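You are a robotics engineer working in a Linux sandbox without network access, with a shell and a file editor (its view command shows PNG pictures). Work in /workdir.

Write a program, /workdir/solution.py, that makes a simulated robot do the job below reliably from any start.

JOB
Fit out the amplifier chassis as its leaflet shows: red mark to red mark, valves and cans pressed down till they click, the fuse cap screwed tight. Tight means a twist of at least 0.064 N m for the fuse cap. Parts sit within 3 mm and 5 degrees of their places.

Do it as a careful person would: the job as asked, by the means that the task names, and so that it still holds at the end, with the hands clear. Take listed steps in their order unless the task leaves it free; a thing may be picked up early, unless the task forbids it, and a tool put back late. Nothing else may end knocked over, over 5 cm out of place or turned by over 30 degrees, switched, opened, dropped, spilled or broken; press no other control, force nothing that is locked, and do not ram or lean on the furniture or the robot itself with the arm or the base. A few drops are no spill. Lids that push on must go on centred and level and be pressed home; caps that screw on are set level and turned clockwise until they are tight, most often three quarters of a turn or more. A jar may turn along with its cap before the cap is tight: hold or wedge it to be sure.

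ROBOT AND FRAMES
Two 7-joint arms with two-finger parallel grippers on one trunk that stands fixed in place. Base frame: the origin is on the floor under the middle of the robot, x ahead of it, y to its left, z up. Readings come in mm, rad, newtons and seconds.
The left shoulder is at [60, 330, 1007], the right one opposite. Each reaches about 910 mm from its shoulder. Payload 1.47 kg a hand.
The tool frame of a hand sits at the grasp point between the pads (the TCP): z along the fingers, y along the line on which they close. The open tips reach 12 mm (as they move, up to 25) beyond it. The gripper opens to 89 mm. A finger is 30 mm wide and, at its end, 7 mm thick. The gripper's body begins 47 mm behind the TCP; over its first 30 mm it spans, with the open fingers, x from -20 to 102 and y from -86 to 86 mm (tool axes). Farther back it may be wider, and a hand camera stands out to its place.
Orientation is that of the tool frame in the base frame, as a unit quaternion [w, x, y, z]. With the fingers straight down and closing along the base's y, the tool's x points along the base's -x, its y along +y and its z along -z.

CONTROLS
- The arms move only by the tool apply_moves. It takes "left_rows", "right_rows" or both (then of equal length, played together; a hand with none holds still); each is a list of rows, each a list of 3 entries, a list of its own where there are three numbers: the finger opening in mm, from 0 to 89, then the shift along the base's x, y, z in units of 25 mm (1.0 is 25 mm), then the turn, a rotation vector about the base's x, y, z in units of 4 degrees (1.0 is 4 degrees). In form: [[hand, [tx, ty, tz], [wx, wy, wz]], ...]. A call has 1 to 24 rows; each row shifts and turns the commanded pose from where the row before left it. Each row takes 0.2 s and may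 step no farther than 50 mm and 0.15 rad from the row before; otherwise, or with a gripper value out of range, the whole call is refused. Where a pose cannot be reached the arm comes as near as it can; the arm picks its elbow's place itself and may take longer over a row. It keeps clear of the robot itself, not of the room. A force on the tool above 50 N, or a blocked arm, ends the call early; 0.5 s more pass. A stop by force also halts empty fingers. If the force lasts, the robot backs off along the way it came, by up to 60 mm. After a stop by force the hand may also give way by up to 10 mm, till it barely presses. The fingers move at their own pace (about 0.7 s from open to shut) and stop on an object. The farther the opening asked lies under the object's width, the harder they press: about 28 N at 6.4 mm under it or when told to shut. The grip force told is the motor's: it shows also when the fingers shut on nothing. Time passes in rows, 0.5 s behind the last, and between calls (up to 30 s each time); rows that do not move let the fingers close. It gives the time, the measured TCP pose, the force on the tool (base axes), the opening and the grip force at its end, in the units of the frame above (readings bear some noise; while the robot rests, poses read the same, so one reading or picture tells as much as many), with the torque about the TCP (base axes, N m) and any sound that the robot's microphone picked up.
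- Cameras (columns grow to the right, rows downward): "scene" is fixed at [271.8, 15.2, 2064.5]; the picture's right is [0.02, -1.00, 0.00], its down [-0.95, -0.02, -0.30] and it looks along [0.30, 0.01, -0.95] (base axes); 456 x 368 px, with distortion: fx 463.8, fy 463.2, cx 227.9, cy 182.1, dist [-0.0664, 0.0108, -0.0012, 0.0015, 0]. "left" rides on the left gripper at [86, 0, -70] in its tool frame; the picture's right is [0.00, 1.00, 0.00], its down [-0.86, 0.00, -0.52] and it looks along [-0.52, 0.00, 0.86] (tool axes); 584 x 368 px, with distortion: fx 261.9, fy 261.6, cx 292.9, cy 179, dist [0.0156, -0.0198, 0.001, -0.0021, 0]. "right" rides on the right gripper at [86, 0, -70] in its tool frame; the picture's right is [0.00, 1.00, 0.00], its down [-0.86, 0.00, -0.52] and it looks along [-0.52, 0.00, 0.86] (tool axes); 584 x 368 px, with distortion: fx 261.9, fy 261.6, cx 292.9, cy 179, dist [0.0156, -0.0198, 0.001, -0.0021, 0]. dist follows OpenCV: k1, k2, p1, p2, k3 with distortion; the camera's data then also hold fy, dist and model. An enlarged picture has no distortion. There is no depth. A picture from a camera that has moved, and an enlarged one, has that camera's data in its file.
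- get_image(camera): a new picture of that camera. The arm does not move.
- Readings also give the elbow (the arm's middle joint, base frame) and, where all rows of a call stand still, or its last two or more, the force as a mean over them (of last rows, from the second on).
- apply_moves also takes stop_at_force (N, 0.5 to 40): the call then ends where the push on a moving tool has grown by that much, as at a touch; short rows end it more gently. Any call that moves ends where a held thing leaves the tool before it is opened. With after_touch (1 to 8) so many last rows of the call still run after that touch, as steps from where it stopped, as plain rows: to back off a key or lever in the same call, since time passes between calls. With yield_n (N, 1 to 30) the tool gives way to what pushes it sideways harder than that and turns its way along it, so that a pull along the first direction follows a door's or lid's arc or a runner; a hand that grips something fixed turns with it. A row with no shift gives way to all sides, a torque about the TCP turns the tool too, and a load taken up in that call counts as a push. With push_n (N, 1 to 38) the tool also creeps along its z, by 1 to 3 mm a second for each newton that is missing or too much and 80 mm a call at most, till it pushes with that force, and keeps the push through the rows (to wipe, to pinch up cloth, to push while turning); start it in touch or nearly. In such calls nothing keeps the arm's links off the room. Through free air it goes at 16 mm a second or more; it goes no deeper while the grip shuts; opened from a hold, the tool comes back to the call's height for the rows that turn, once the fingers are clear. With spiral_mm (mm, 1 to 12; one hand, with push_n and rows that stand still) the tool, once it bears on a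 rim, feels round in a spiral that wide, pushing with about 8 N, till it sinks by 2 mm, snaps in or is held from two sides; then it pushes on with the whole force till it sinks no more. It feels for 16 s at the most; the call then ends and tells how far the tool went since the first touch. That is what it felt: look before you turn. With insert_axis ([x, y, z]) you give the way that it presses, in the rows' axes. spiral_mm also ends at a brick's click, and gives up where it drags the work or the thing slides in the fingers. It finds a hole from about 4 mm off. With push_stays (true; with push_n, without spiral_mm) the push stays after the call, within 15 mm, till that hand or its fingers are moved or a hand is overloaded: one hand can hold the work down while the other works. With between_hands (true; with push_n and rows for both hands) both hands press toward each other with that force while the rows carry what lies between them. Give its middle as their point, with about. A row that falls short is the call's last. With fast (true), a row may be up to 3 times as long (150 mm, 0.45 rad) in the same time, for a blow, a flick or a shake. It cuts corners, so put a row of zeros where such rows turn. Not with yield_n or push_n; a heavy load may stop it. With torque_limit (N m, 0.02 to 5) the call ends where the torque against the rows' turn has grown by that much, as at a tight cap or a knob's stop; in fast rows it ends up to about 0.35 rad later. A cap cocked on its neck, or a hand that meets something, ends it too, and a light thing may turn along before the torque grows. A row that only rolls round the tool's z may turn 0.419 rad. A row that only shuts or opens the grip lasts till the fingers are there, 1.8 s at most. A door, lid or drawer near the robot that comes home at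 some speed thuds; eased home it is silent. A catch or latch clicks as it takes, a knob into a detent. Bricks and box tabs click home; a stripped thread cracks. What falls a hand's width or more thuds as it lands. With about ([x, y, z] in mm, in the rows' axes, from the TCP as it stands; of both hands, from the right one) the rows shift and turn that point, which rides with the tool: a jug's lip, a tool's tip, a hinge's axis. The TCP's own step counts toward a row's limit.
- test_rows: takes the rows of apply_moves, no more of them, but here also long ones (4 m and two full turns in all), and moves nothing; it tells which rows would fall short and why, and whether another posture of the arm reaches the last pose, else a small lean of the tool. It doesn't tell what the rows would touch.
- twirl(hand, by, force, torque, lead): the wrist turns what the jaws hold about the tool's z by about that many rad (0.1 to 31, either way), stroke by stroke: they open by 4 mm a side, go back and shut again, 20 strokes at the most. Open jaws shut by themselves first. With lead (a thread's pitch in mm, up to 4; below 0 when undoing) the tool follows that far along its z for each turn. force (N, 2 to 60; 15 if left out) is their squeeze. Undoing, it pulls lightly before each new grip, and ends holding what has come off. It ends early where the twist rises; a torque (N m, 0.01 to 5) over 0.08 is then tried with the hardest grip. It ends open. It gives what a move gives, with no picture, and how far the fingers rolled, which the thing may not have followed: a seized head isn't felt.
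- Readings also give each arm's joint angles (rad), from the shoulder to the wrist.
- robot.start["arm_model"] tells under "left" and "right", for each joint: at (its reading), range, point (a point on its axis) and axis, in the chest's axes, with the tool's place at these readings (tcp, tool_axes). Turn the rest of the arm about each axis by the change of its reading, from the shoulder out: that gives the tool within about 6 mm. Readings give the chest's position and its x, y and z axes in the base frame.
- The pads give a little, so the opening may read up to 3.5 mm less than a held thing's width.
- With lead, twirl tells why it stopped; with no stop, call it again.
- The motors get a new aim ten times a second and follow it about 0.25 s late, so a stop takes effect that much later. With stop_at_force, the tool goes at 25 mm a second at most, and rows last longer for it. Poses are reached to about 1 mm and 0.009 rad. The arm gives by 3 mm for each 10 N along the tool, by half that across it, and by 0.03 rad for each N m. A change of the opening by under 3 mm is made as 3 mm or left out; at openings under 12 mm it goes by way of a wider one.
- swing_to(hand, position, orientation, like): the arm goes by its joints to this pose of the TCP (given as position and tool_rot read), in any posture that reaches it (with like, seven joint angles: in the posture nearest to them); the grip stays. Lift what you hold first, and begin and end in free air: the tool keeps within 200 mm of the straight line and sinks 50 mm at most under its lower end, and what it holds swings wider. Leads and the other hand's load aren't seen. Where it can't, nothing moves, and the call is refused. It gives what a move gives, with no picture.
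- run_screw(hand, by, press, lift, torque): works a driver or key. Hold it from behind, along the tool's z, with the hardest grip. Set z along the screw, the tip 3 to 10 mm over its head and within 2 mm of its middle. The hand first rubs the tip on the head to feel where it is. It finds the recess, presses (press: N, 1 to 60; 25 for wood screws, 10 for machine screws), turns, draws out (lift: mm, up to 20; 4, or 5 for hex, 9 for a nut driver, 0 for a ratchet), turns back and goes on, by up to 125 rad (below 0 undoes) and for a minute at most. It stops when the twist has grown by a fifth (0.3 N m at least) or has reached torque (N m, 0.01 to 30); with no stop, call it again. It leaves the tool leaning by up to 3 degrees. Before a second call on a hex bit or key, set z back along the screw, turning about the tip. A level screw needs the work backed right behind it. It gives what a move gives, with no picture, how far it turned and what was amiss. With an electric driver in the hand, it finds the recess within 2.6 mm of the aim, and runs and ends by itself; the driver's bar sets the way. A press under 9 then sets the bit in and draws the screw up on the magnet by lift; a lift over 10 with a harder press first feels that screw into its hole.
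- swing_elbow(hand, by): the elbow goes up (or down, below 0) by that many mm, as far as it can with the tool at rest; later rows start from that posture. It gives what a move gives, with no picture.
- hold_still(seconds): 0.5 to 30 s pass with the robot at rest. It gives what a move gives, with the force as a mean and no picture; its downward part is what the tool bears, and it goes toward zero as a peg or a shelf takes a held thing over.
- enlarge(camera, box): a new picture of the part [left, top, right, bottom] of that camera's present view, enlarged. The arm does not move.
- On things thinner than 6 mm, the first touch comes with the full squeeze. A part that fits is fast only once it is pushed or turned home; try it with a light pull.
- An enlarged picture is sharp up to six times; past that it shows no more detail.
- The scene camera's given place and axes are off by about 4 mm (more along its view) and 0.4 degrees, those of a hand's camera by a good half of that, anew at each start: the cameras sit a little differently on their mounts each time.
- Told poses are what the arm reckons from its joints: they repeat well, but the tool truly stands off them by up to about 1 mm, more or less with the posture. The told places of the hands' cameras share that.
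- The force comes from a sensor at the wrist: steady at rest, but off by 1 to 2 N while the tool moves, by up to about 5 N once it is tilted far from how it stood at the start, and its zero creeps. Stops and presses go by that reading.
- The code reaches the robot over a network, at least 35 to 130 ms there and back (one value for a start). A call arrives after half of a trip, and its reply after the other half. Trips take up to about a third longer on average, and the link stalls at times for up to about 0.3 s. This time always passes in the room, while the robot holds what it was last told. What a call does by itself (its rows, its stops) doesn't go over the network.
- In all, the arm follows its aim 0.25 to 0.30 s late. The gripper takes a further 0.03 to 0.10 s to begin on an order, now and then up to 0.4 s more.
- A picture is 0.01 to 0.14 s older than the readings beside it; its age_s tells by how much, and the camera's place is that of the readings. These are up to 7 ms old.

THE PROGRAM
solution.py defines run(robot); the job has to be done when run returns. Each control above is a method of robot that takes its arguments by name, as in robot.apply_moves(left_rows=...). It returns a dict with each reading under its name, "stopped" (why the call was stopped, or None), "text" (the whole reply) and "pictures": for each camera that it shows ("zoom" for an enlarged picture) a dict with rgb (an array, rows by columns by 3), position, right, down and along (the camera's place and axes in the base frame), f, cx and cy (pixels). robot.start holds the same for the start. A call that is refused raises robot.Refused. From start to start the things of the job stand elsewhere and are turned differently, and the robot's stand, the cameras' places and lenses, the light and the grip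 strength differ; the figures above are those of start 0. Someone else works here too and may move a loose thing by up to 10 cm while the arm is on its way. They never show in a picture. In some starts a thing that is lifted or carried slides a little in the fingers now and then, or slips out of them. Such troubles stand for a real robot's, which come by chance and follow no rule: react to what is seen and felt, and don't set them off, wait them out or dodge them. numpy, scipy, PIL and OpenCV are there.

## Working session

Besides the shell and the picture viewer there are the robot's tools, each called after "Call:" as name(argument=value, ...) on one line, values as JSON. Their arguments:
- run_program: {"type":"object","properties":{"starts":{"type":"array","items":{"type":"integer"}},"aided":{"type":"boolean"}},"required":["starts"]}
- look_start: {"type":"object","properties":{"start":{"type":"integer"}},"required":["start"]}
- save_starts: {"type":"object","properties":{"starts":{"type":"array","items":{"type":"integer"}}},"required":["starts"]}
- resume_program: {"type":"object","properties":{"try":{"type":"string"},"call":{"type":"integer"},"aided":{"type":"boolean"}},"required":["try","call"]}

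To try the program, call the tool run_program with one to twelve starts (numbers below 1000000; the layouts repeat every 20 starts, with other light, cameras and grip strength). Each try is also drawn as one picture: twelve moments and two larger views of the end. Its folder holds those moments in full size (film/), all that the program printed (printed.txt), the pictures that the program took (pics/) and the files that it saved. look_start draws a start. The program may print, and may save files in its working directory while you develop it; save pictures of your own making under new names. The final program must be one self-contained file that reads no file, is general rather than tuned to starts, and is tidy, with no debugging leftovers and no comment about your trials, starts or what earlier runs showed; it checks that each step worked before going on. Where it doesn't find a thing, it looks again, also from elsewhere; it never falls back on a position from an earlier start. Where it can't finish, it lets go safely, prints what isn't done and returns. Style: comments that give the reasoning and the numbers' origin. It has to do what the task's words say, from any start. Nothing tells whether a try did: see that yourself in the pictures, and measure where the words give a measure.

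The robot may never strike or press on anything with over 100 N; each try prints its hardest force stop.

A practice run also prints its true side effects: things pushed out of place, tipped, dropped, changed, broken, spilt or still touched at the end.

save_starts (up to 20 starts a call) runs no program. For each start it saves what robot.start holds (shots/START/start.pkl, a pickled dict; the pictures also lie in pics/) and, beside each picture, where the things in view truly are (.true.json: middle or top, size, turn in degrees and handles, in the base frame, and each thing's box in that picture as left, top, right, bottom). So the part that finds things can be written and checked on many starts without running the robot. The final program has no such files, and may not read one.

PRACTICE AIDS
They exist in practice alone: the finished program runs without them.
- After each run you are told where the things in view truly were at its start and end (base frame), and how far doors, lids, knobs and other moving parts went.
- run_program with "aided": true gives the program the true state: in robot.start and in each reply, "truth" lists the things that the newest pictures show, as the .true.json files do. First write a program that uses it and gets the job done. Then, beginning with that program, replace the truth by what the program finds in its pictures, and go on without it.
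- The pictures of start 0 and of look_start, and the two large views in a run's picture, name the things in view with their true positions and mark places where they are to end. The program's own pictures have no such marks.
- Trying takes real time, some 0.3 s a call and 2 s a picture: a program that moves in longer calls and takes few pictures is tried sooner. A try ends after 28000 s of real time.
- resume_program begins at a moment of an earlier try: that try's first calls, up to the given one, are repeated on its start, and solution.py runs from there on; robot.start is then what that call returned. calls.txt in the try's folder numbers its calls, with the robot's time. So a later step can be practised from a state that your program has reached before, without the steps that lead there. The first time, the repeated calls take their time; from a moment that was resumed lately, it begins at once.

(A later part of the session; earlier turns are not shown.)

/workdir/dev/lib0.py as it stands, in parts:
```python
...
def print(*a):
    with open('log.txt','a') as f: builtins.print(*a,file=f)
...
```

View /workdir/pics/m.png

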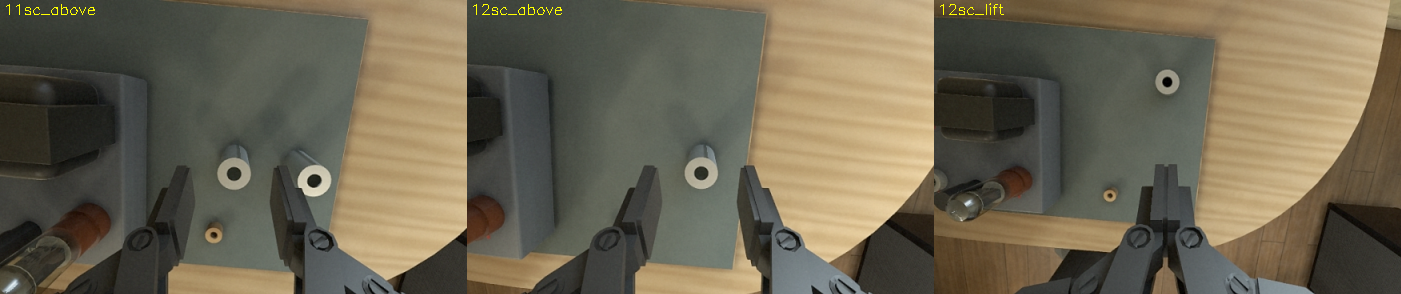

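```bash
cd /workdir; ls; ls dev runs; cat dev/lib0.py
```

```text
dev
pics
runs
shots
solution.py
start0
dev:
e1.py
e2.py
e3.py
e4.py
e5.py
e6.py
e7.py
fitk.py
kin.py
lib0.py
meas.py
mont.py
par.pkl
pl.sh
reach.py
sum7.py

runs:
002_start1
003_start0
004_start0
005_start0
006_start0
007_start0
008_start0
009_start0
010_start0
011_start0
012_start0
013_start1
014_start2
014_start3
014_start4
014_start5
014_start6
014_start7
import numpy as np, pickle, time
from scipy.spatial.transform import Rotation as Rot
np.set_printoptions(precision=2,suppress=True,linewidth=150)
import builtins
def print(*a):
    with open('log.txt','a') as f: builtins.print(*a,file=f)
def ori(psi,th):
    psi,th=np.radians([psi,th]);d=np.array([np.cos(psi),np.sin(psi),0]);ez=np.array([0,0,1.])
    z=np.sin(th)*d-np.cos(th)*ez;x=np.cos(th)*d+np.sin(th)*ez
    return np.column_stack([x,np.cross(z,x),z])
def quat(R):
    q=Rot.from_matrix(R).as_quat();return [float(q[3]),*map(float,q[:3])]
class Arm:
    def __init__(s,robot,h):
        s.r=robot;s.h=h;s.read(robot.start);s.gap=min(89,robot.start[h+'_finger_gap']);s.sync()
    def sync(s): s.cp=s.p.copy();s.cR=s.R.copy()
    def read(s,r):
        s.last=r
        s.p=np.array(r[s.h+'_position']);q=r[s.h+'_tool_rot'];s.R=Rot.from_quat([*q[1:],q[0]]).as_matrix();s.q=np.array(r[s.h+'_joint angles'])
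        s.f=np.array(r.get(s.h+'_mean force',r[s.h+'_wrist_force']));s.m=np.array(r[s.h+'_moment']);s.g=r[s.h+'_finger_gap']
    def rows(s,rows,**k):
        r=s.r.apply_moves(**{s.h+'_rows':rows},**k);s.read(r)
        c0=s.cp.copy();R0=s.cR.copy()
        for g,t,w in rows: s.cp=s.cp+25*np.array(t);s.cR=Rot.from_rotvec(np.radians(4*np.array(w))).as_matrix()@s.cR
        if r['stopped']:
            d=s.cp-c0
            if 'force on the tool changed' in r['stopped']: s.cp=c0+d*((s.p-c0)@d)/(d@d);s.cR=R0
            else: s.sync()
        return r
    def go(s,p=None,R=None,gap=None,step=40,rest=0,**k):
        p=s.cp if p is None else np.array(p,float);R=s.cR if R is None else R
        if gap is not None:s.gap=gap
        d=p-s.cp;w=Rot.from_matrix(R@s.cR.T).as_rotvec()
        n=int(max(1,np.ceil(np.linalg.norm(d)/step),np.ceil(np.linalg.norm(w)/.14)))
        rows=[[s.gap,(d/n/25).tolist(),(np.degrees(w)/n/4).tolist()]]*n+[[s.gap,[0,0,0],[0,0,0]]]*rest
        for i in range(0,len(rows),24):
            r=s.rows(rows[i:i+24],**k)
            if r['stopped']:break
        s.log('go',p,R);return r
    def log(s,t,p=None,R=None):
        e='' if p is None else f'err {s.p-p} {np.degrees(Rot.from_matrix(s.R@R.T).as_rotvec())}'
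        print(s.h,t,s.p,e,'f',s.f,'m',s.m,'g',s.g,str(s.last['stopped'] or '')[:60],{k:v for k,v in s.last.items() if 'joints allow' not in k and 'stopped' not in k and 'arm_model'!=k and not k.startswith(('left_','right_','chest')) and k not in('text','pictures','truth','stopped')})
    def swing(s,p,R,like=None):
        k={} if like is None else dict(like=list(map(float,like)))
        r=s.r.swing_to(hand=s.h,position=list(map(float,p)),orientation=quat(R),**k);s.read(r);s.sync();s.log('swing',np.array(p),R);return r
PICS={}
def keep(name,pic,arm=None):
    PICS[name]=dict(pic)
    if arm: PICS[name].update(tcp=arm.p.copy(),R=arm.R.copy(),q=arm.q.copy())
def dump():
    pickle.dump(PICS,open('pics.pkl','wb'))
def proj(pic,P):
    d=np.asarray(P,float)-pic['position'];z=d@pic['along']
    return np.stack([pic['cx']+pic['f']*(d@pic['right'])/z,pic['cy']+pic.get('fy',pic['f'])*(d@pic['down'])/z],-1)
def zoom_at(robot,cam,pic,P,mm,name=None,arm=None):
    uv=proj(pic,P);z=(np.asarray(P,float)-pic['position'])@pic['along'];H,W=pic['rgb'].shape[:2]
    h=mm*pic['f']/z/2;w=h*W/H
    u=np.clip(uv[0],w,W-w);v=np.clip(uv[1],h,H-h)
    zp=robot.enlarge(camera=cam,box=[float(u-w),float(v-h),float(u+w),float(v+h)])['pictures']['zoom']
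    if name: keep(name,zp,arm)
    return zp
def campic(a):
    return dict(position=a.p+a.R@[86,0,-70],right=a.R@[0,1,0],down=a.R@[-.857,0,-.516],along=a.R@[-.516,0,.857],f=261.9,cx=292.9,cy=179,rgb=np.zeros((368,584)))
def zoom(a,P,mm,name): return zoom_at(a.r,a.h,campic(a),P,mm,name,a)
def snap(a,name): keep(name,a.r.get_image(camera=a.h)['pictures'][a.h],a)
def flip(a,p,R):
    """turn the way that brings joint 7 toward 0"""
    psi=np.degrees(np.arctan2(a.R[1,0],a.R[0,0]));sg=-np.sign(a.q[6])*(1 if a.h=='left' else -1)
    a.go((a.p+p)/2,ori(psi+sg*90,0));a.go(p,R)
def grip(a,gap):
    a.gap=gap;r=a.rows([[gap,[0,0,0],[0,0,0]]]);a.log('grip %.0f force %.1f'%(gap,r[a.h+'_finger_force']))
def down(a,dz,F,step=2,**k):
    n=int(np.ceil(dz/step));r=a.rows([[a.gap,[0,0,-dz/n/25],[0,0,0]]]*n,stop_at_force=F,**k);a.log('down %g F%g'%(dz,F));return r
def settle(a,p,R,n=2):
    for i in range(n): a.go(p,R)
CH=np.array([678,-14.])
SOCK=dict(s0=CH+[-50,135],s1=CH+[-50,80],s2=CH+[-50,25],s3=CH+[-50,-30],h=CH+[-55,-82],r=CH+[-40,-136],p0=CH+[40,34],p1=CH+[40,-34])
def jacobian(m,q):
    R=np.eye(3);t=np.zeros(3);P=[];A=[]
    for a,p,ax,qq in zip(m['at'],m['point'],m['axis'],q):
        p=np.array(p);ax=np.array(ax)/np.linalg.norm(ax);P.append(R@p+t);A.append(R@ax)
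        Ri=Rot.from_rotvec(ax*(qq-a)).as_matrix();t=R@(p-Ri@p)+t;R=R@Ri
    tcp=R@np.array(m['tcp'])+t
    return np.vstack([np.cross(A,(tcp-P)/1e3).T,np.transpose(A)])
KJ=np.array([1500,1500,1000,1000,1000,800,800.])/1.065
def give(a,F):
    F=np.array(F,float);J=jacobian(a.r.start['arm_model'][a.h],a.q);e=J@(J[:3].T@F/KJ);z=a.R[:,2];Fz=z*(z@F)
    return e[:3]*1e3+.365*Fz+.09*(F-Fz),e[3:]
def truth(robot,name,near):
    t=[t for t in robot.get_image(camera='scene')['truth'] if t['name']==name]
    t=min(t,key=lambda t:np.linalg.norm(np.array(t['centre'][:2])-near[:2])) if t else None
    print('TRUTH',t and {k:t[k] for k in('name','centre','yaw','tilt','foot_top_z')})
```

```bash
cd /workdir; cat dev/e7.py; cat dev/reach.py; cat dev/mont.py; cat dev/sum7.py
```

```text
def tr(a,name,near,tag,z=None):
    r=a.r.get_image(camera=a.h);keep(tag,r['pictures'][a.h],a)
    t=[t for t in r['truth'] if t['name']==name]
    if not t: print('TR',tag,'none');return None
    t=min(t,key=lambda t:np.linalg.norm(np.array(t['centre'][:len(near)])-near))
    print('TR',tag,t['centre'],'rel',np.array(t['centre'])-a.p,'yaw',t['yaw'],'relyaw %.1f'%((t['yaw']-np.degrees(np.arctan2(a.R[1,0],a.R[0,0])))),'tilt',t['tilt'],'gap',a.g,'t',a.last.get('clock'));return t
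def press(a,S,R,z0,z1,Fs):
    heard=None
    for F in Fs:
        z=max(a.p[2]-3,z1-1)
        d,w=give(a,[0,0,F]);r=a.go(np.array([*S,z])-d,Rot.from_rotvec(-w).as_matrix()@R,step=3,rest=2)
        print('PR',F,'dz %.1f'%(a.p[2]-z1),'f',a.f,'dev',a.p[:2]-S,r.get('heard'))
        if r.get('heard'):break
    a.go([*S,a.p[2]],R,step=8)
def run(robot):
    T0=time.time()
    L=Arm(robot,'left');Rt=Arm(robot,'right')
    flip(L,np.array([520,360,1000]),ori(0,10));flip(Rt,np.array([520,-360,1000]),ori(0,10))
    jobs=[(Rt,'fuse',(608,-254),795,'h',6,0,0,0),(Rt,'fuse cap',(608,-324),782,'h',23,0,0,0),
      (L,'power valve',(763,241),830,'p1',32,-5,None,22),(L,'power valve',(783,316),830,'p0',32,-30,None,22),(L,'rectifier valve',(683,206),815,'r',30,5,None,22),
      (L,'small valve',(608,201),798,'s3',21,-35,None,20),(L,'small valve',(608,261),798,'s2',21,10,None,20),(L,'small valve',(608,321),798,'s1',21,-15,None,20),(L,'small valve',(678,321),798,'s0',21,0,None,20),
      (Rt,'screening can',(773,-239),792,'s0',27,10,30,20),(Rt,'screening can',(773,-304),792,'s1',27,5,25,20),(Rt,'screening can',(693,-269),792,'s2',27,5,20,20),(Rt,'screening can',(693,-334),792,'s3',27,5,15,20)]
    last=None
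    for k,(a,name,xy,zg,s,w,psi,psi2,th) in enumerate(jobs):
        if last is not None and last is not a: last.go([520,360 if last is L else -360,1000],ori(0,10))
        last=a;n='%d%s'%(k,name[:2]);R=ori(psi,th);S=SOCK[s]
        a.go([*xy,950],R,gap=w+20);a.go([*xy,zg+70],R)
        t=tr(a,name,np.array(xy),n+'_above')
        if t is None: print('LOST',n);continue
        if t and np.linalg.norm(np.array(t['centre'][:2])-xy)>1.5: print('MOVED',name,xy,t['centre']);xy=t['centre'][:2];a.go([*xy,zg+70],R)
        R2=ori(psi-90-t['yaw'] if psi2 is None else psi2,th)
        a.go([*xy,zg],R,step=20);grip(a,0)
        a.go([*xy,zg+20],R,step=8);a.go([*xy,980 if 'po' in name else 945],R);tr(a,name,a.p,n+'_lift')
        a.go([*S,a.cp[2]],R2);tr(a,name,a.p,n+'_carried')
        if name=='fuse':
            a.go([*S,873],R2,step=20);tr(a,name,a.p,n+'_hover');down(a,18,3);print('FUSE',a.p[2]-869);grip(a,20)
        elif name=='fuse cap':
            a.go([*S,868],R2,step=20);tr(a,name,a.p,n+'_hover');down(a,20,5);print('CAP',a.p[2])
            r=robot.twirl(hand='right',by=25,force=20,torque=0.1,lead=1.25);a.read(r);a.sync();a.gap=a.g;a.log('twirl');print('TW',a.p,r['fingers rolled'],r['stopped'],r.get('heard'))
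        else:
            z1=zg+(59 if 'can' in name else 49)
            a.go([*S,z1+(56 if 'can' in name else 15)],R2,step=20);tr(a,name,a.p,n+'_hover');down(a,24 if 'valve' in name else 60,4,step=2 if 'valve' in name else 4);print('TOUCH',a.p[2]-z1)
            press(a,S,R2,0,z1,[8,15,21,26,30]);grip(a,w+14)
        tr(a,name,a.p,n+'_done')
        a.go([*S,950])
        if name=='fuse cap':
            sg=np.sign(a.q[6]);a.go(None,ori(np.degrees(np.arctan2(a.R[1,0],a.R[0,0]))+np.degrees(a.q[6])/2,0));a.go(None,ori(10,0))
    last.go([520,-360,1000],ori(0,10))
    dump();builtins.print(time.time()-T0)
import numpy as np
def ori(psi,th):
    psi,th=np.radians([psi,th]);d=np.array([np.cos(psi),np.sin(psi),0]);ez=np.array([0,0,1.])
    z=np.sin(th)*d-np.cos(th)*ez;x=np.cos(th)*d+np.sin(th)*ez
    return np.column_stack([x,np.cross(z,x),z])
def wrist(p,R,side=1):
    S=np.array([60,330*side,1007.]);z=R[:,2];v=np.array(p)-247*z-S;u=v-z*(v@z);u/=np.linalg.norm(u)
    return 648.8-np.linalg.norm(v-76*u), np.degrees(np.arctan2(u@R[:,1],u@R[:,0]))
if __name__=='__main__':
  V=[('pA',(783,316),-120,830,[(718,20),(718,-48)]),('pB',(763,241),-65,830,[(718,20),(718,-48)]),('r',(683,206),-45,812,[(638,-150)]),
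   ('s',(608,201),-125,798,[(628,-44),(628,121)]),('s',(608,261),-50,798,[(628,-44),(628,121)]),('s',(678,321),-75,798,[(628,-44),(628,121)])]
  for n,xy,yaw,z,socks in V:
    for S in socks:
      for th in (0,-5,-10,-15,-20,-25):
        best=None
        for off in range(-60,61,5):
            psi=yaw-90+off;psi2=180+off
            a=[wrist([*xy,zz],ori(psi,th)) for zz in (z,z+90)]+[wrist([*S,zz],ori(psi2,th)) for zz in (z+49,z+90)]
            j=np.array([x[1] for x in a])
            if abs(j).max()>168 or len(set(np.sign(j)))>1: continue
            m=min(x[0] for x in a)
            if best is None or m>best[0]: best=(round(m),off,j.round()[[0,2]])
        print(n,xy,S,th,best)
        if best and best[0]>22:break
import sys,pickle,numpy as np,cv2
from PIL import Image
def mont(ims,out,cols=2,scale=1.0,gamma=1.0,labels=None):
    ims=[cv2.resize(np.asarray(i),None,fx=scale,fy=scale,interpolation=cv2.INTER_CUBIC if scale>=1 else cv2.INTER_AREA) for i in ims]
    h=max(i.shape[0] for i in ims);w=max(i.shape[1] for i in ims);rows=-(-len(ims)//cols)
    M=np.zeros((rows*h,cols*w,3),np.uint8)
    for k,i in enumerate(ims):
        if i.ndim==2:i=np.dstack([i]*3)
        i=(255*(i/255.)**gamma).astype(np.uint8)
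        if labels: cv2.putText(i,str(labels[k]),(3,14),0,.5,(255,255,0),1)
        M[k//cols*h:k//cols*h+i.shape[0],k%cols*w:k%cols*w+i.shape[1]]=i
    Image.fromarray(M).save(out)
if __name__=='__main__':
    P=pickle.load(open(sys.argv[1],'rb'));names=sys.argv[5:] or list(P)
    mont([P[n]['rgb'] for n in names],'/workdir/pics/m.png',int(sys.argv[2]),float(sys.argv[3]),float(sys.argv[4]),names)
import re,sys,numpy as np
for d in sys.argv[1:]:
    print('==',d);L=open(d+'/log.txt').read().split('\n');prev={}
    for l in L:
        if l.startswith(('MOVED','LOST','FUSE','TW')) or 'none' in l or 'left the tool' in l or ("'heard'" in l and 'snap' not in l): print(l[:200])
        m=re.match(r'TR (\w+)_(\w+) \[.*?\] rel \[(.*?)\] yaw (\S+) relyaw (\S+) tilt (\S+) gap (\S+) t (\S+)',l)
        if m:
            rel=np.array(m[3].split(),float);k=m[1]
            if m[2] in('lift','carried','hover'):
                prev.setdefault(k,[]).append((m[2],rel,float(m[5]),int(m[6]),m[7],m[8]))
            if m[2]=='above':prev[k+'y']=float(m[5])
            if m[2]=='done':
                v=prev[k];R=np.array([x[1] for x in v])
                if np.ptp(R,axis=0).max()>2.4 or abs(R[:,:2]).max()>2 or max(x[3] for x in v)>1 or int(m[6])>1 or np.ptp([x[2] for x in v])>1.5: print(k,prev[k+'y'],v,'DONE',l[3:])
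```

```bash
cd /workdir; cat dev/meas.py; ls runs/014_start2 runs/014_start2/pics | head -30; python3 -c "
import pickle
s=pickle.load(open('shots/0/start.pkl','rb'))
print(s.keys()); print({k:(v if k!='rgb' else v.shape) for k,v in s['pictures']['scene'].items()}); print(s['arm_model']['left'])"
```

```text
import numpy as np,pickle,cv2,sys
from scipy.spatial.transform import Rotation as Rot
from scipy.optimize import least_squares
from mont import mont
np.set_printoptions(precision=2,suppress=True,linewidth=170)
P=pickle.load(open('/workdir/runs/006_start0/pics.pkl','rb'))
par={}
def add(**k): par.update(k)
for n,xy in dict(s0=(624,121),s1=(624,66),s2=(624,11),s3=(624,-44),h=(624,-96),r=(634,-149),p0=(716,21),p1=(716,-49),f=(608,-254),c=(608,-324),k0=(693,-269),k1=(693,-334),k2=(773,-239),k3=(773,-304),
   v0=(608,321),v1=(608,261),v2=(608,201),v3=(678,321),vr=(683,206),vp0=(783,316),vp1=(763,241)).items(): par[n+'x'],par[n+'y']=xy
add(deck=793,mat=748,sR=14,sr=7.5,sz=803,pR=17.5,pr=11.5,pz=809,rR=17.5,rr=11.5,rz=809,hR=9,hz=811,nR=5.5,nr=4.4,nz=821,
    fR=9,fr=4.4,fz=763,uR=3.1,uz=779.5,cR=11.3,cz=774,kR=13.5,kr=5.7,kz=801,aR=13.5,az=758,bR=18,bz=763,rbR=15,rbz=780,pbR=16,pbz=780)
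for h in 'LR':
    for k in range(6): par[h+str(k)]=0
try: par.update(pickle.load(open('par.pkl','rb')))
except: pass
# primitives: (kind, radius, z[, z1]); top=full circle, near=near half, far=far half, side=silhouette
def prims(n):
    if n[0]=='s': return [('top','sR','sz'),('top','sr','sz'),('near','sR','deck'),('side','sR','deck','sz')]
    if n[0]=='p': return [('top','pR','pz'),('near','pR','deck'),('side','pR','deck','pz')]
    if n=='r': return [('top','rR','rz'),('near','rR','deck'),('side','rR','deck','rz')]
    if n=='h': return [('top','nR','nz'),('near','hR','hz'),('near','hR','deck'),('side','hR','deck','hz'),('side','nR','hz','nz')]
    if n=='f': return [('top','fR','fz'),('near','fR','mat'),('side','fR','mat','fz'),('side','uR','fz','uz'),('far','uR','uz')]
    if n=='c': return [('top','cR','cz'),('near','cR','mat'),('side','cR','mat','cz')]
    if n[0]=='k': return [('top','kR','kz'),('top','kr','kz'),('side','kR','mat','kz')]
    if n=='vr': return [('near','bR','mat'),('near','bR','bz'),('side','bR','mat','bz'),('side','rbR','bz','rbz')]
    if n[:2]=='vp': return [('near','bR','mat'),('near','bR','bz'),('side','bR','mat','bz'),('side','pbR','bz','pbz')]
    return [('near','aR','mat'),('near','aR','az'),('side','aR','mat','az')]
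def cam(name,p):
    pic=P[name];h=name[0];C=np.column_stack([pic['right'],pic['down'],pic['along']])
    pos=pic['position']+C@[p[h+'0'],p[h+'1'],p[h+'2']];C=C@Rot.from_rotvec(np.radians([p[h+'3'],p[h+'4'],p[h+'5']])).as_matrix()
    t=name.split('_')[0]
    return pos+[p.get(t+'dx',0),p.get(t+'dy',0),p.get(t+'dz',0)],C,pic
def project(c,X):
    d=(X-c[0])@c[1];return d[:,:2]/d[:,2:]*c[2]['f']+[c[2]['cx'],c[2]['cy']]
def pts(n,pr,c,p):
    o=np.array([p[n+'x'],p[n+'y']]);v=c[0][:2]-o;D=np.linalg.norm(v);a0=np.arctan2(v[1],v[0]);r=p[pr[1]];half=np.arccos(min(r/D,1))
    if pr[0]=='side':
        z=p[pr[2]]+(p[pr[3]]-p[pr[2]])*np.tile(np.linspace(.15,.85,8),2);a=a0+np.repeat([half,-half],8);T=np.tile([0,0,1.],(16,1))
    else:
        a=np.linspace(0,2*np.pi,48,endpoint=False) if pr[0]=='top' else a0+np.linspace(-.85,.85,24)*half if pr[0]=='near' else a0+np.pi+np.linspace(-1.2,1.2,12)
        z=np.full(len(a),p[pr[2]]);T=np.stack([-np.sin(a),np.cos(a),0*a],1)
    return np.stack([o[0]+r*np.cos(a),o[1]+r*np.sin(a),z],1),T,D/r
IM={}
def measure(name,uv,N,w):
    if name not in IM: IM[name]=cv2.GaussianBlur(np.sqrt(P[name]['rgb'].astype(np.float32)+4)*16,(0,0),1.0)
    s=np.arange(-w,w+.01,.5);Q=(uv[:,None]+N[:,None]*s[None,:,None]).astype(np.float32)
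    pr=cv2.remap(IM[name],Q[...,0],Q[...,1],cv2.INTER_LINEAR,borderMode=cv2.BORDER_REPLICATE)
    g=np.linalg.norm(pr[:,2:]-pr[:,:-2],axis=2);s=s[1:-1];k=np.argmax((g*np.exp(-.5*(s/w*1.2)**2))[:,1:-1],1)+1;i=np.arange(len(k))
    a,b,c=g[i,k-1],g[i,k],g[i,k+1];o=s[k]+.5*np.clip(.5*(a-c)/np.minimum(a-2*b+c,-1e-6),-1,1)
    return o,b
names=[n for n in P if '_' in n]
if __name__=='__main__':
  for wmm,free in eval(sys.argv[1]):
    if free=='post':
        for n in names:
            for k in 'xyz': par.setdefault(n.split('_')[0]+'d'+k,0)
    obs=[]
    for name in names:
        n=name.split('_')[1];c=cam(name,par)
        for pr in prims(n):
            X,T,Dr=pts(n,pr,c,par)
            if pr[0]!='top' and Dr<3:continue
            uv=project(c,X);t=project(c,X+T*.1)-uv;t/=np.linalg.norm(t,axis=1)[:,None];N=t[:,::-1]*[1,-1]
            sc=c[2]['f']/((X[0]-c[0])@c[1][:,2]);o,g=measure(name,uv,N,max(2.5,wmm*sc));ok=(g>3)&(uv>3).all(1)&(uv<[580,364]).all(1)
            obs.append((name,n,pr,uv+N*o[:,None],N,ok,sc))
    keys=[k for k in par if free!='xy' or k[-1] in'xy'];x0=np.array([par[k] for k in keys],float)
    def res(x):
        p=dict(par);p.update(zip(keys,x));out=[];cs={n:cam(n,p) for n in names}
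        for name,n,pr,q,N,ok,sc in obs:
            out.append((((project(cs[name],pts(n,pr,cs[name],p)[0])-q)*N).sum(1)/sc)[ok])
        out.append(np.array([p[k]*1.5 for k in keys if k[0] in'LR' and k[2:3]=='d']+[p[k]*.1 for k in keys if k[0] in 'LR' and len(k)==2]))
        return np.concatenate(out+[(x-x0)*.02])
    r=least_squares(res,x0,loss='cauchy',f_scale=wmm/4,max_nfev=6);par.update(zip(keys,r.x));print(wmm,np.median(abs(r.fun)),flush=True)
  pickle.dump(par,open('par.pkl','wb'));print(' '.join(f'{k}={v:.2f}' for k,v in par.items()))
  ims=[];sel=sys.argv[2:]
  for name in sel:
    im=(255*(P[name]['rgb']/255)**.7).astype(np.uint8);n=name.split('_')[1];c=cam(name,par)
    for pr in prims(n):
        for u in project(c,pts(n,pr,c,par)[0]): cv2.circle(im,tuple(np.round(u*8).astype(int)),8,(0,255,0),-1,cv2.LINE_AA,3)
    ims.append(im[:,110:474])
  if ims: mont(ims,'/workdir/pics/m.png',5,1,1,sel)
runs/014_start2:
calls.txt
film
film.png
log.txt
pics
pics.pkl
printed.txt
solution.py

runs/014_start2/pics:
000_left.json
000_left.png
000_right.json
000_right.png
000_scene.json
000_scene.png
009_right.json
009_right.png
015_right.json
015_right.png
017_right.json
017_right.png
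020_right.json
020_right.png
023_right.json
023_right.png
028_right.json
028_right.png
034_right.json
dict_keys(['stopped', 'text', 'clock', 'left_position', 'left_tool_rot', 'left_wrist_force', 'left_moment', 'left_finger_gap', 'left_finger_force', 'left_joint angles', 'left_elbow', 'right_position', 'right_tool_rot', 'right_wrist_force', 'right_moment', 'right_finger_gap', 'right_finger_force', 'right_joint angles', 'right_elbow', 'chest position', 'chest axes', 'pictures', 'arm_model'])
{'position': array([ 271.8,   15.2, 2064.5]), 'right': array([ 0.022 , -0.9998,  0.    ]), 'down': array([-0.9525, -0.021 , -0.3038]), 'along': array([ 0.3037,  0.0067, -0.9527]), 'f': 463.8, 'cx': 227.9, 'cy': 182.1, 'fy': 463.2, 'dist': array([-0.0664,  0.0108, -0.0012,  0.0015,  0.    ]), 'model': 'radial', 'age_s': 0.042, 'rgb': (368, 456, 3)}
{'at': [-0.43755, 0.1309, -0.23597, 1.69297, 0.03072, 1.32174, 2.46283], 'range': [[-3.05433, 3.05433], [-2.02458, 2.05949], [-3.05433, 3.05433], [-0.05236, 3.15905], [-3.05433, 3.05433], [-1.65806, 3.10669], [-3.05433, 3.05433]], 'point': [[60.0, 330.0, 0.0], [60.0, 330.0, 0.0], [94.7, 346.2, 290.5], [135.3, 378.8, 283.8], [409.9, 597.4, 274.3], [409.9, 597.4, 274.3], [469.0, 645.2, 177.3]], 'axis': [[0.0, 0.0, -1.0], [-0.4237, 0.9058, 0.0], [-0.1183, -0.0553, -0.9914], [-0.6219, 0.7825, 0.0305], [-0.7539, -0.6088, 0.2469], [-0.6281, 0.7781, 0.0008], [0.0008, -0.0004, 1.0]], 'slides': [False, False, False, False, False, False, False], 'tcp': [468.9, 645.2, 27.5], 'tool_axes': [[-1.0, -0.0004, 0.0008], [-0.0004, 1.0, 0.0004], [-0.0008, 0.0004, -1.0]]}
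```

View /workdir/start0/pics/000_scene.png

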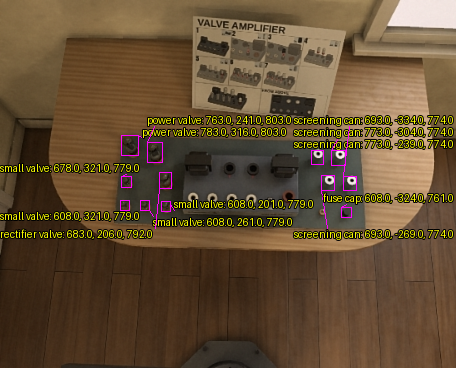

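```bash
cd /workdir; python3 -c "
import pickle
for r in ['005_start0','006_start0','007_start0','011_start0','013_start1','014_start2']:
    P=pickle.load(open('runs/%s/pics.pkl'%r,'rb'));print(r,list(P))
"; python3 dev/mont.py runs/014_start3/pics.pkl 3 0.9 0.8 0fu_above 0fu_hover 1fu_above 1fu_hover 2po_above 2po_hover 5sm_above 5sm_hover 9sc_above 9sc_hover 4re_above 4re_hover
```

```text
005_start0 ['Ln', 'Ln_s1', 'Ln_s2', 'Ln_r', 'Ln_p', 'Rn', 'Rn_f', 'Rn_c', 'Rn_can', 'Rn2', 'Rn_h', 'Rn_r', 'Rn_s', 'Rn_p', 'Rf', 'Rf_f', 'Rf_c', 'Rf_can', 'Rf2', 'Rf_h', 'Rf_r', 'Rf_s', 'Rf_p']
006_start0 ['Ra', 'Ra_f', 'Ra_c', 'Ra_k0', 'Ra_k1', 'Ra_k2', 'Ra_k3', 'Rb', 'Rb_s0', 'Rb_s1', 'Rb_s2', 'Rb_s3', 'Rb_h', 'Rb_r', 'Rb_p0', 'Rb_p1', 'Rc', 'Rc_s0', 'Rc_s1', 'Rc_s2', 'Rc_s3', 'Rc_h', 'Rc_p0', 'Rc_p1', 'Rd', 'Rd_f', 'Rd_c', 'Rd_k0', 'Rd_k1', 'Rd_k2', 'Rd_k3', 'Re', 'Re_f', 'Re_c', 'Re_k0', 'Re_k1', 'Re_k2', 'Re_k3', 'Rf', 'Rf_s0', 'Rf_s1', 'Rf_s2', 'Rf_s3', 'Rf_h', 'Rf_r', 'Rf_p0', 'Rf_p1', 'Rg', 'Rg_s2', 'Rg_s3', 'Rg_h', 'Rg_r', 'Rg_p0', 'Rg_p1', 'La', 'La_s0', 'La_s1', 'La_s2', 'La_s3', 'La_h', 'La_r', 'La_p0', 'La_p1', 'Lb', 'Lb_s0', 'Lb_s1', 'Lb_s2', 'Lb_s3', 'Lb_p0', 'Lb_p1', 'Lc', 'Lc_s1', 'Lc_s2', 'Lc_s3', 'Lc_h', 'Lc_r', 'Lc_p0', 'Lc_p1', 'Ld', 'Ld_v0', 'Ld_v1', 'Ld_v2', 'Ld_v3', 'Ld_vr', 'Ld_vp0', 'Ld_vp1', 'Le', 'Le_v0', 'Le_v1', 'Le_v2', 'Le_v3', 'Le_vr', 'Le_vp0', 'Le_vp1', 'Lf', 'Lf_v0', 'Lf_v1', 'Lf_v2', 'Lf_v3', 'Lf_vr', 'Lf_vp0', 'Lf_vp1']
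007_start0 ['f0', 'f0z', 'f1z', 'f2z', 'f2', 'f3z', 'f4z', 'c0z', 'c1z', 'c2z', 'c3z', 'pa0', 'pa1z', 'pa1', 'pa2z', 'pb0', 'pb1z', 'pb1', 'pb2z', 'r0', 'r1z', 'r1', 'r2z', 's0', 's1z', 's1', 's2z']
011_start0 ['a', 'F8', 'F20', 'F29', 'F35', 'end']
013_start1 ['0fu_above', '0fu_grip', '0fu_lift', '0fu_carried', '0fu_hover', '0fu_done', '1fu_above', '1fu_grip', '1fu_lift', '1fu_carried', '1fu_hover', '1fu_done', '2po_above', '2po_grip', '2po_lift', '2po_carried', '2po_hover', '2po_done', '3po_above', '3po_grip', '3po_lift', '3po_carried', '3po_hover', '3po_done', '4re_above', '4re_grip', '4re_lift', '4re_carried', '4re_hover', '4re_done', '5sm_above', '5sm_grip', '5sm_lift', '5sm_carried', '5sm_hover', '5sm_done', '6sm_above', '6sm_grip', '6sm_lift', '6sm_carried', '6sm_hover', '6sm_done', '7sm_above', '7sm_grip', '7sm_lift', '7sm_carried', '7sm_hover', '7sm_done', '8sm_above', '8sm_grip', '8sm_lift', '8sm_carried', '8sm_hover', '8sm_done', '9sc_above', '9sc_grip', '9sc_lift', '9sc_carried', '9sc_hover', '9sc_done', '10sc_above', '10sc_grip', '10sc_lift', '10sc_carried', '10sc_hover', '10sc_done', '11sc_above', '11sc_grip', '11sc_lift', '11sc_carried', '11sc_hover', '11sc_done', '12sc_above', '12sc_grip', '12sc_lift', '12sc_carried', '12sc_hover', '12sc_done']
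014_start2 ['0fu_above', '0fu_lift', '0fu_carried', '0fu_hover', '0fu_done', '1fu_above', '1fu_lift', '1fu_carried', '1fu_hover', '1fu_done', '2po_above', '2po_lift', '2po_carried', '2po_hover', '2po_done', '3po_above', '3po_lift', '3po_carried', '3po_hover', '3po_done', '4re_above', '4re_lift', '4re_carried', '4re_hover', '4re_done', '5sm_above', '5sm_lift', '5sm_carried', '5sm_hover', '5sm_done', '6sm_above', '6sm_lift', '6sm_carried', '6sm_hover', '6sm_done', '7sm_above', '7sm_lift', '7sm_carried', '7sm_hover', '7sm_done', '8sm_above', '8sm_lift', '8sm_carried', '8sm_hover', '8sm_done', '9sc_above', '9sc_lift', '9sc_carried', '9sc_hover', '9sc_done', '10sc_above', '10sc_lift', '10sc_carried', '10sc_hover', '10sc_done', '11sc_above', '11sc_lift', '11sc_carried', '11sc_hover', '11sc_done', '12sc_above', '12sc_lift', '12sc_carried', '12sc_hover', '12sc_done']
```

View /workdir/pics/m.png

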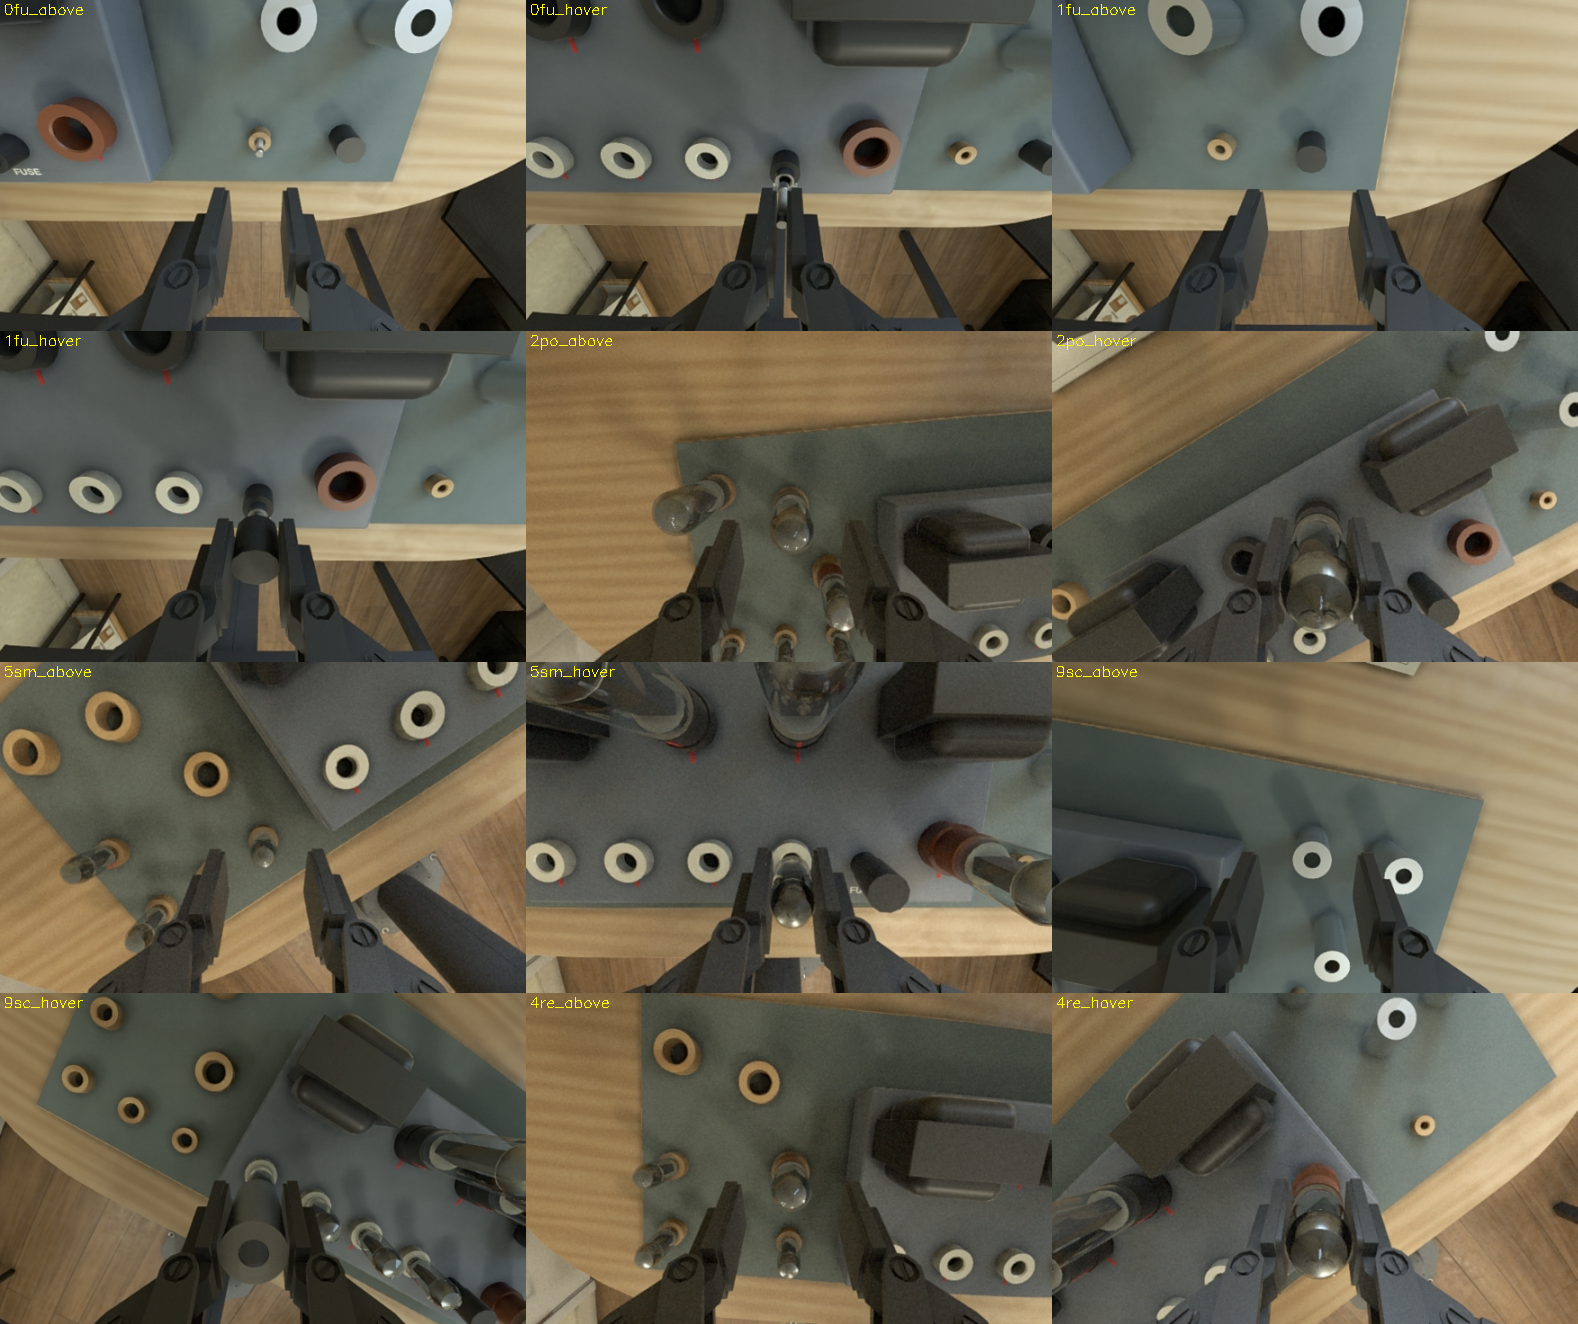

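```bash
cd /workdir; python3 dev/mont.py runs/006_start0/pics.pkl 3 0.9 0.8 La Lb Lc Ld Le Lf Ra Rb Rc Rd Re Rf; cp pics/m.png pics/m1.png; python3 dev/mont.py runs/006_start0/pics.pkl 4 0.66 0.8 Ld_v0 Ld_v1 Ld_v2 Ld_v3 Ld_vr Ld_vp0 Ld_vp1 Le_v0 Le_v1 Le_v2 Le_v3 Le_vr Le_vp0 Le_vp1 Lf_v0 Lf_v1 Lf_v2 Lf_v3 Lf_vr Lf_vp0; sed -n 1,40p dev/e3.py | head -50
```

```text
def run(robot):
    L=Arm(robot,'left');Rt=Arm(robot,'right')
    L.go([520,420,950],ori(170,0))
    L.go([540,330,950],ori(90,0));L.go([520,360,1000],ori(0,10))
    Rt.go([450,-480,1000],ori(200,0))
    G={'s0':[625,121,800],'s1':[625,66,800],'s2':[625,11,800],'s3':[625,-44,800],'h':[625,-97,810],'r':[630,-150,803],'p0':[718,20,803],'p1':[718,-48,803],
       'f':[608,-254,765],'c':[608,-324,765],'k0':[693,-269,780],'k1':[693,-334,780],'k2':[773,-239,780],'k3':[773,-304,780],
       'v0':[608,321,775],'v1':[608,261,775],'v2':[608,201,775],'v3':[678,321,775],'vr':[683,206,785],'vp0':[783,316,795],'vp1':[763,241,795]}
    def shoot(a,tag,names):
        snap(a,tag)
        for n in names:
            uv=proj(campic(a),G[n])
            if 30<uv[0]<554 and 20<uv[1]<330: zoom(a,G[n],110 if n[:2] in('vp','vr') else 75,tag+'_'+n)
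    ch=['s0','s1','s2','s3','h','r','p0','p1'];rt=['f','c','k0','k1','k2','k3'];lf=['v0','v1','v2','v3','vr','vp0','vp1']
    Rt.go([560,-290,880],ori(200,0));shoot(Rt,'Ra',rt)
    Rt.go([560,-100,900],ori(215,0));shoot(Rt,'Rb',ch)
    Rt.go([600,-60,920],ori(280,0));shoot(Rt,'Rc',ch)
    Rt.go([620,-290,900],ori(280,0));shoot(Rt,'Rd',rt)
    Rt.go([660,-280,900],ori(0,20));shoot(Rt,'Re',rt)
    Rt.go([630,-40,920],ori(20,22));shoot(Rt,'Rf',ch)
    Rt.go([630,-40,920],ori(80,5));shoot(Rt,'Rg',ch)
    Rt.go([520,-360,1000],ori(0,10))
    L.go([630,0,920],ori(-20,22));shoot(L,'La',ch)
    L.go([620,20,920],ori(-80,5));shoot(L,'Lb',ch)
    L.go([600,20,920],ori(70,0));shoot(L,'Lc',ch)
    L.go([660,270,930],ori(0,22));shoot(L,'Ld',lf)
    L.go([660,290,920],ori(80,0));shoot(L,'Le',lf)
    L.go([600,290,900],ori(160,0));shoot(L,'Lf',lf)
    dump()
```

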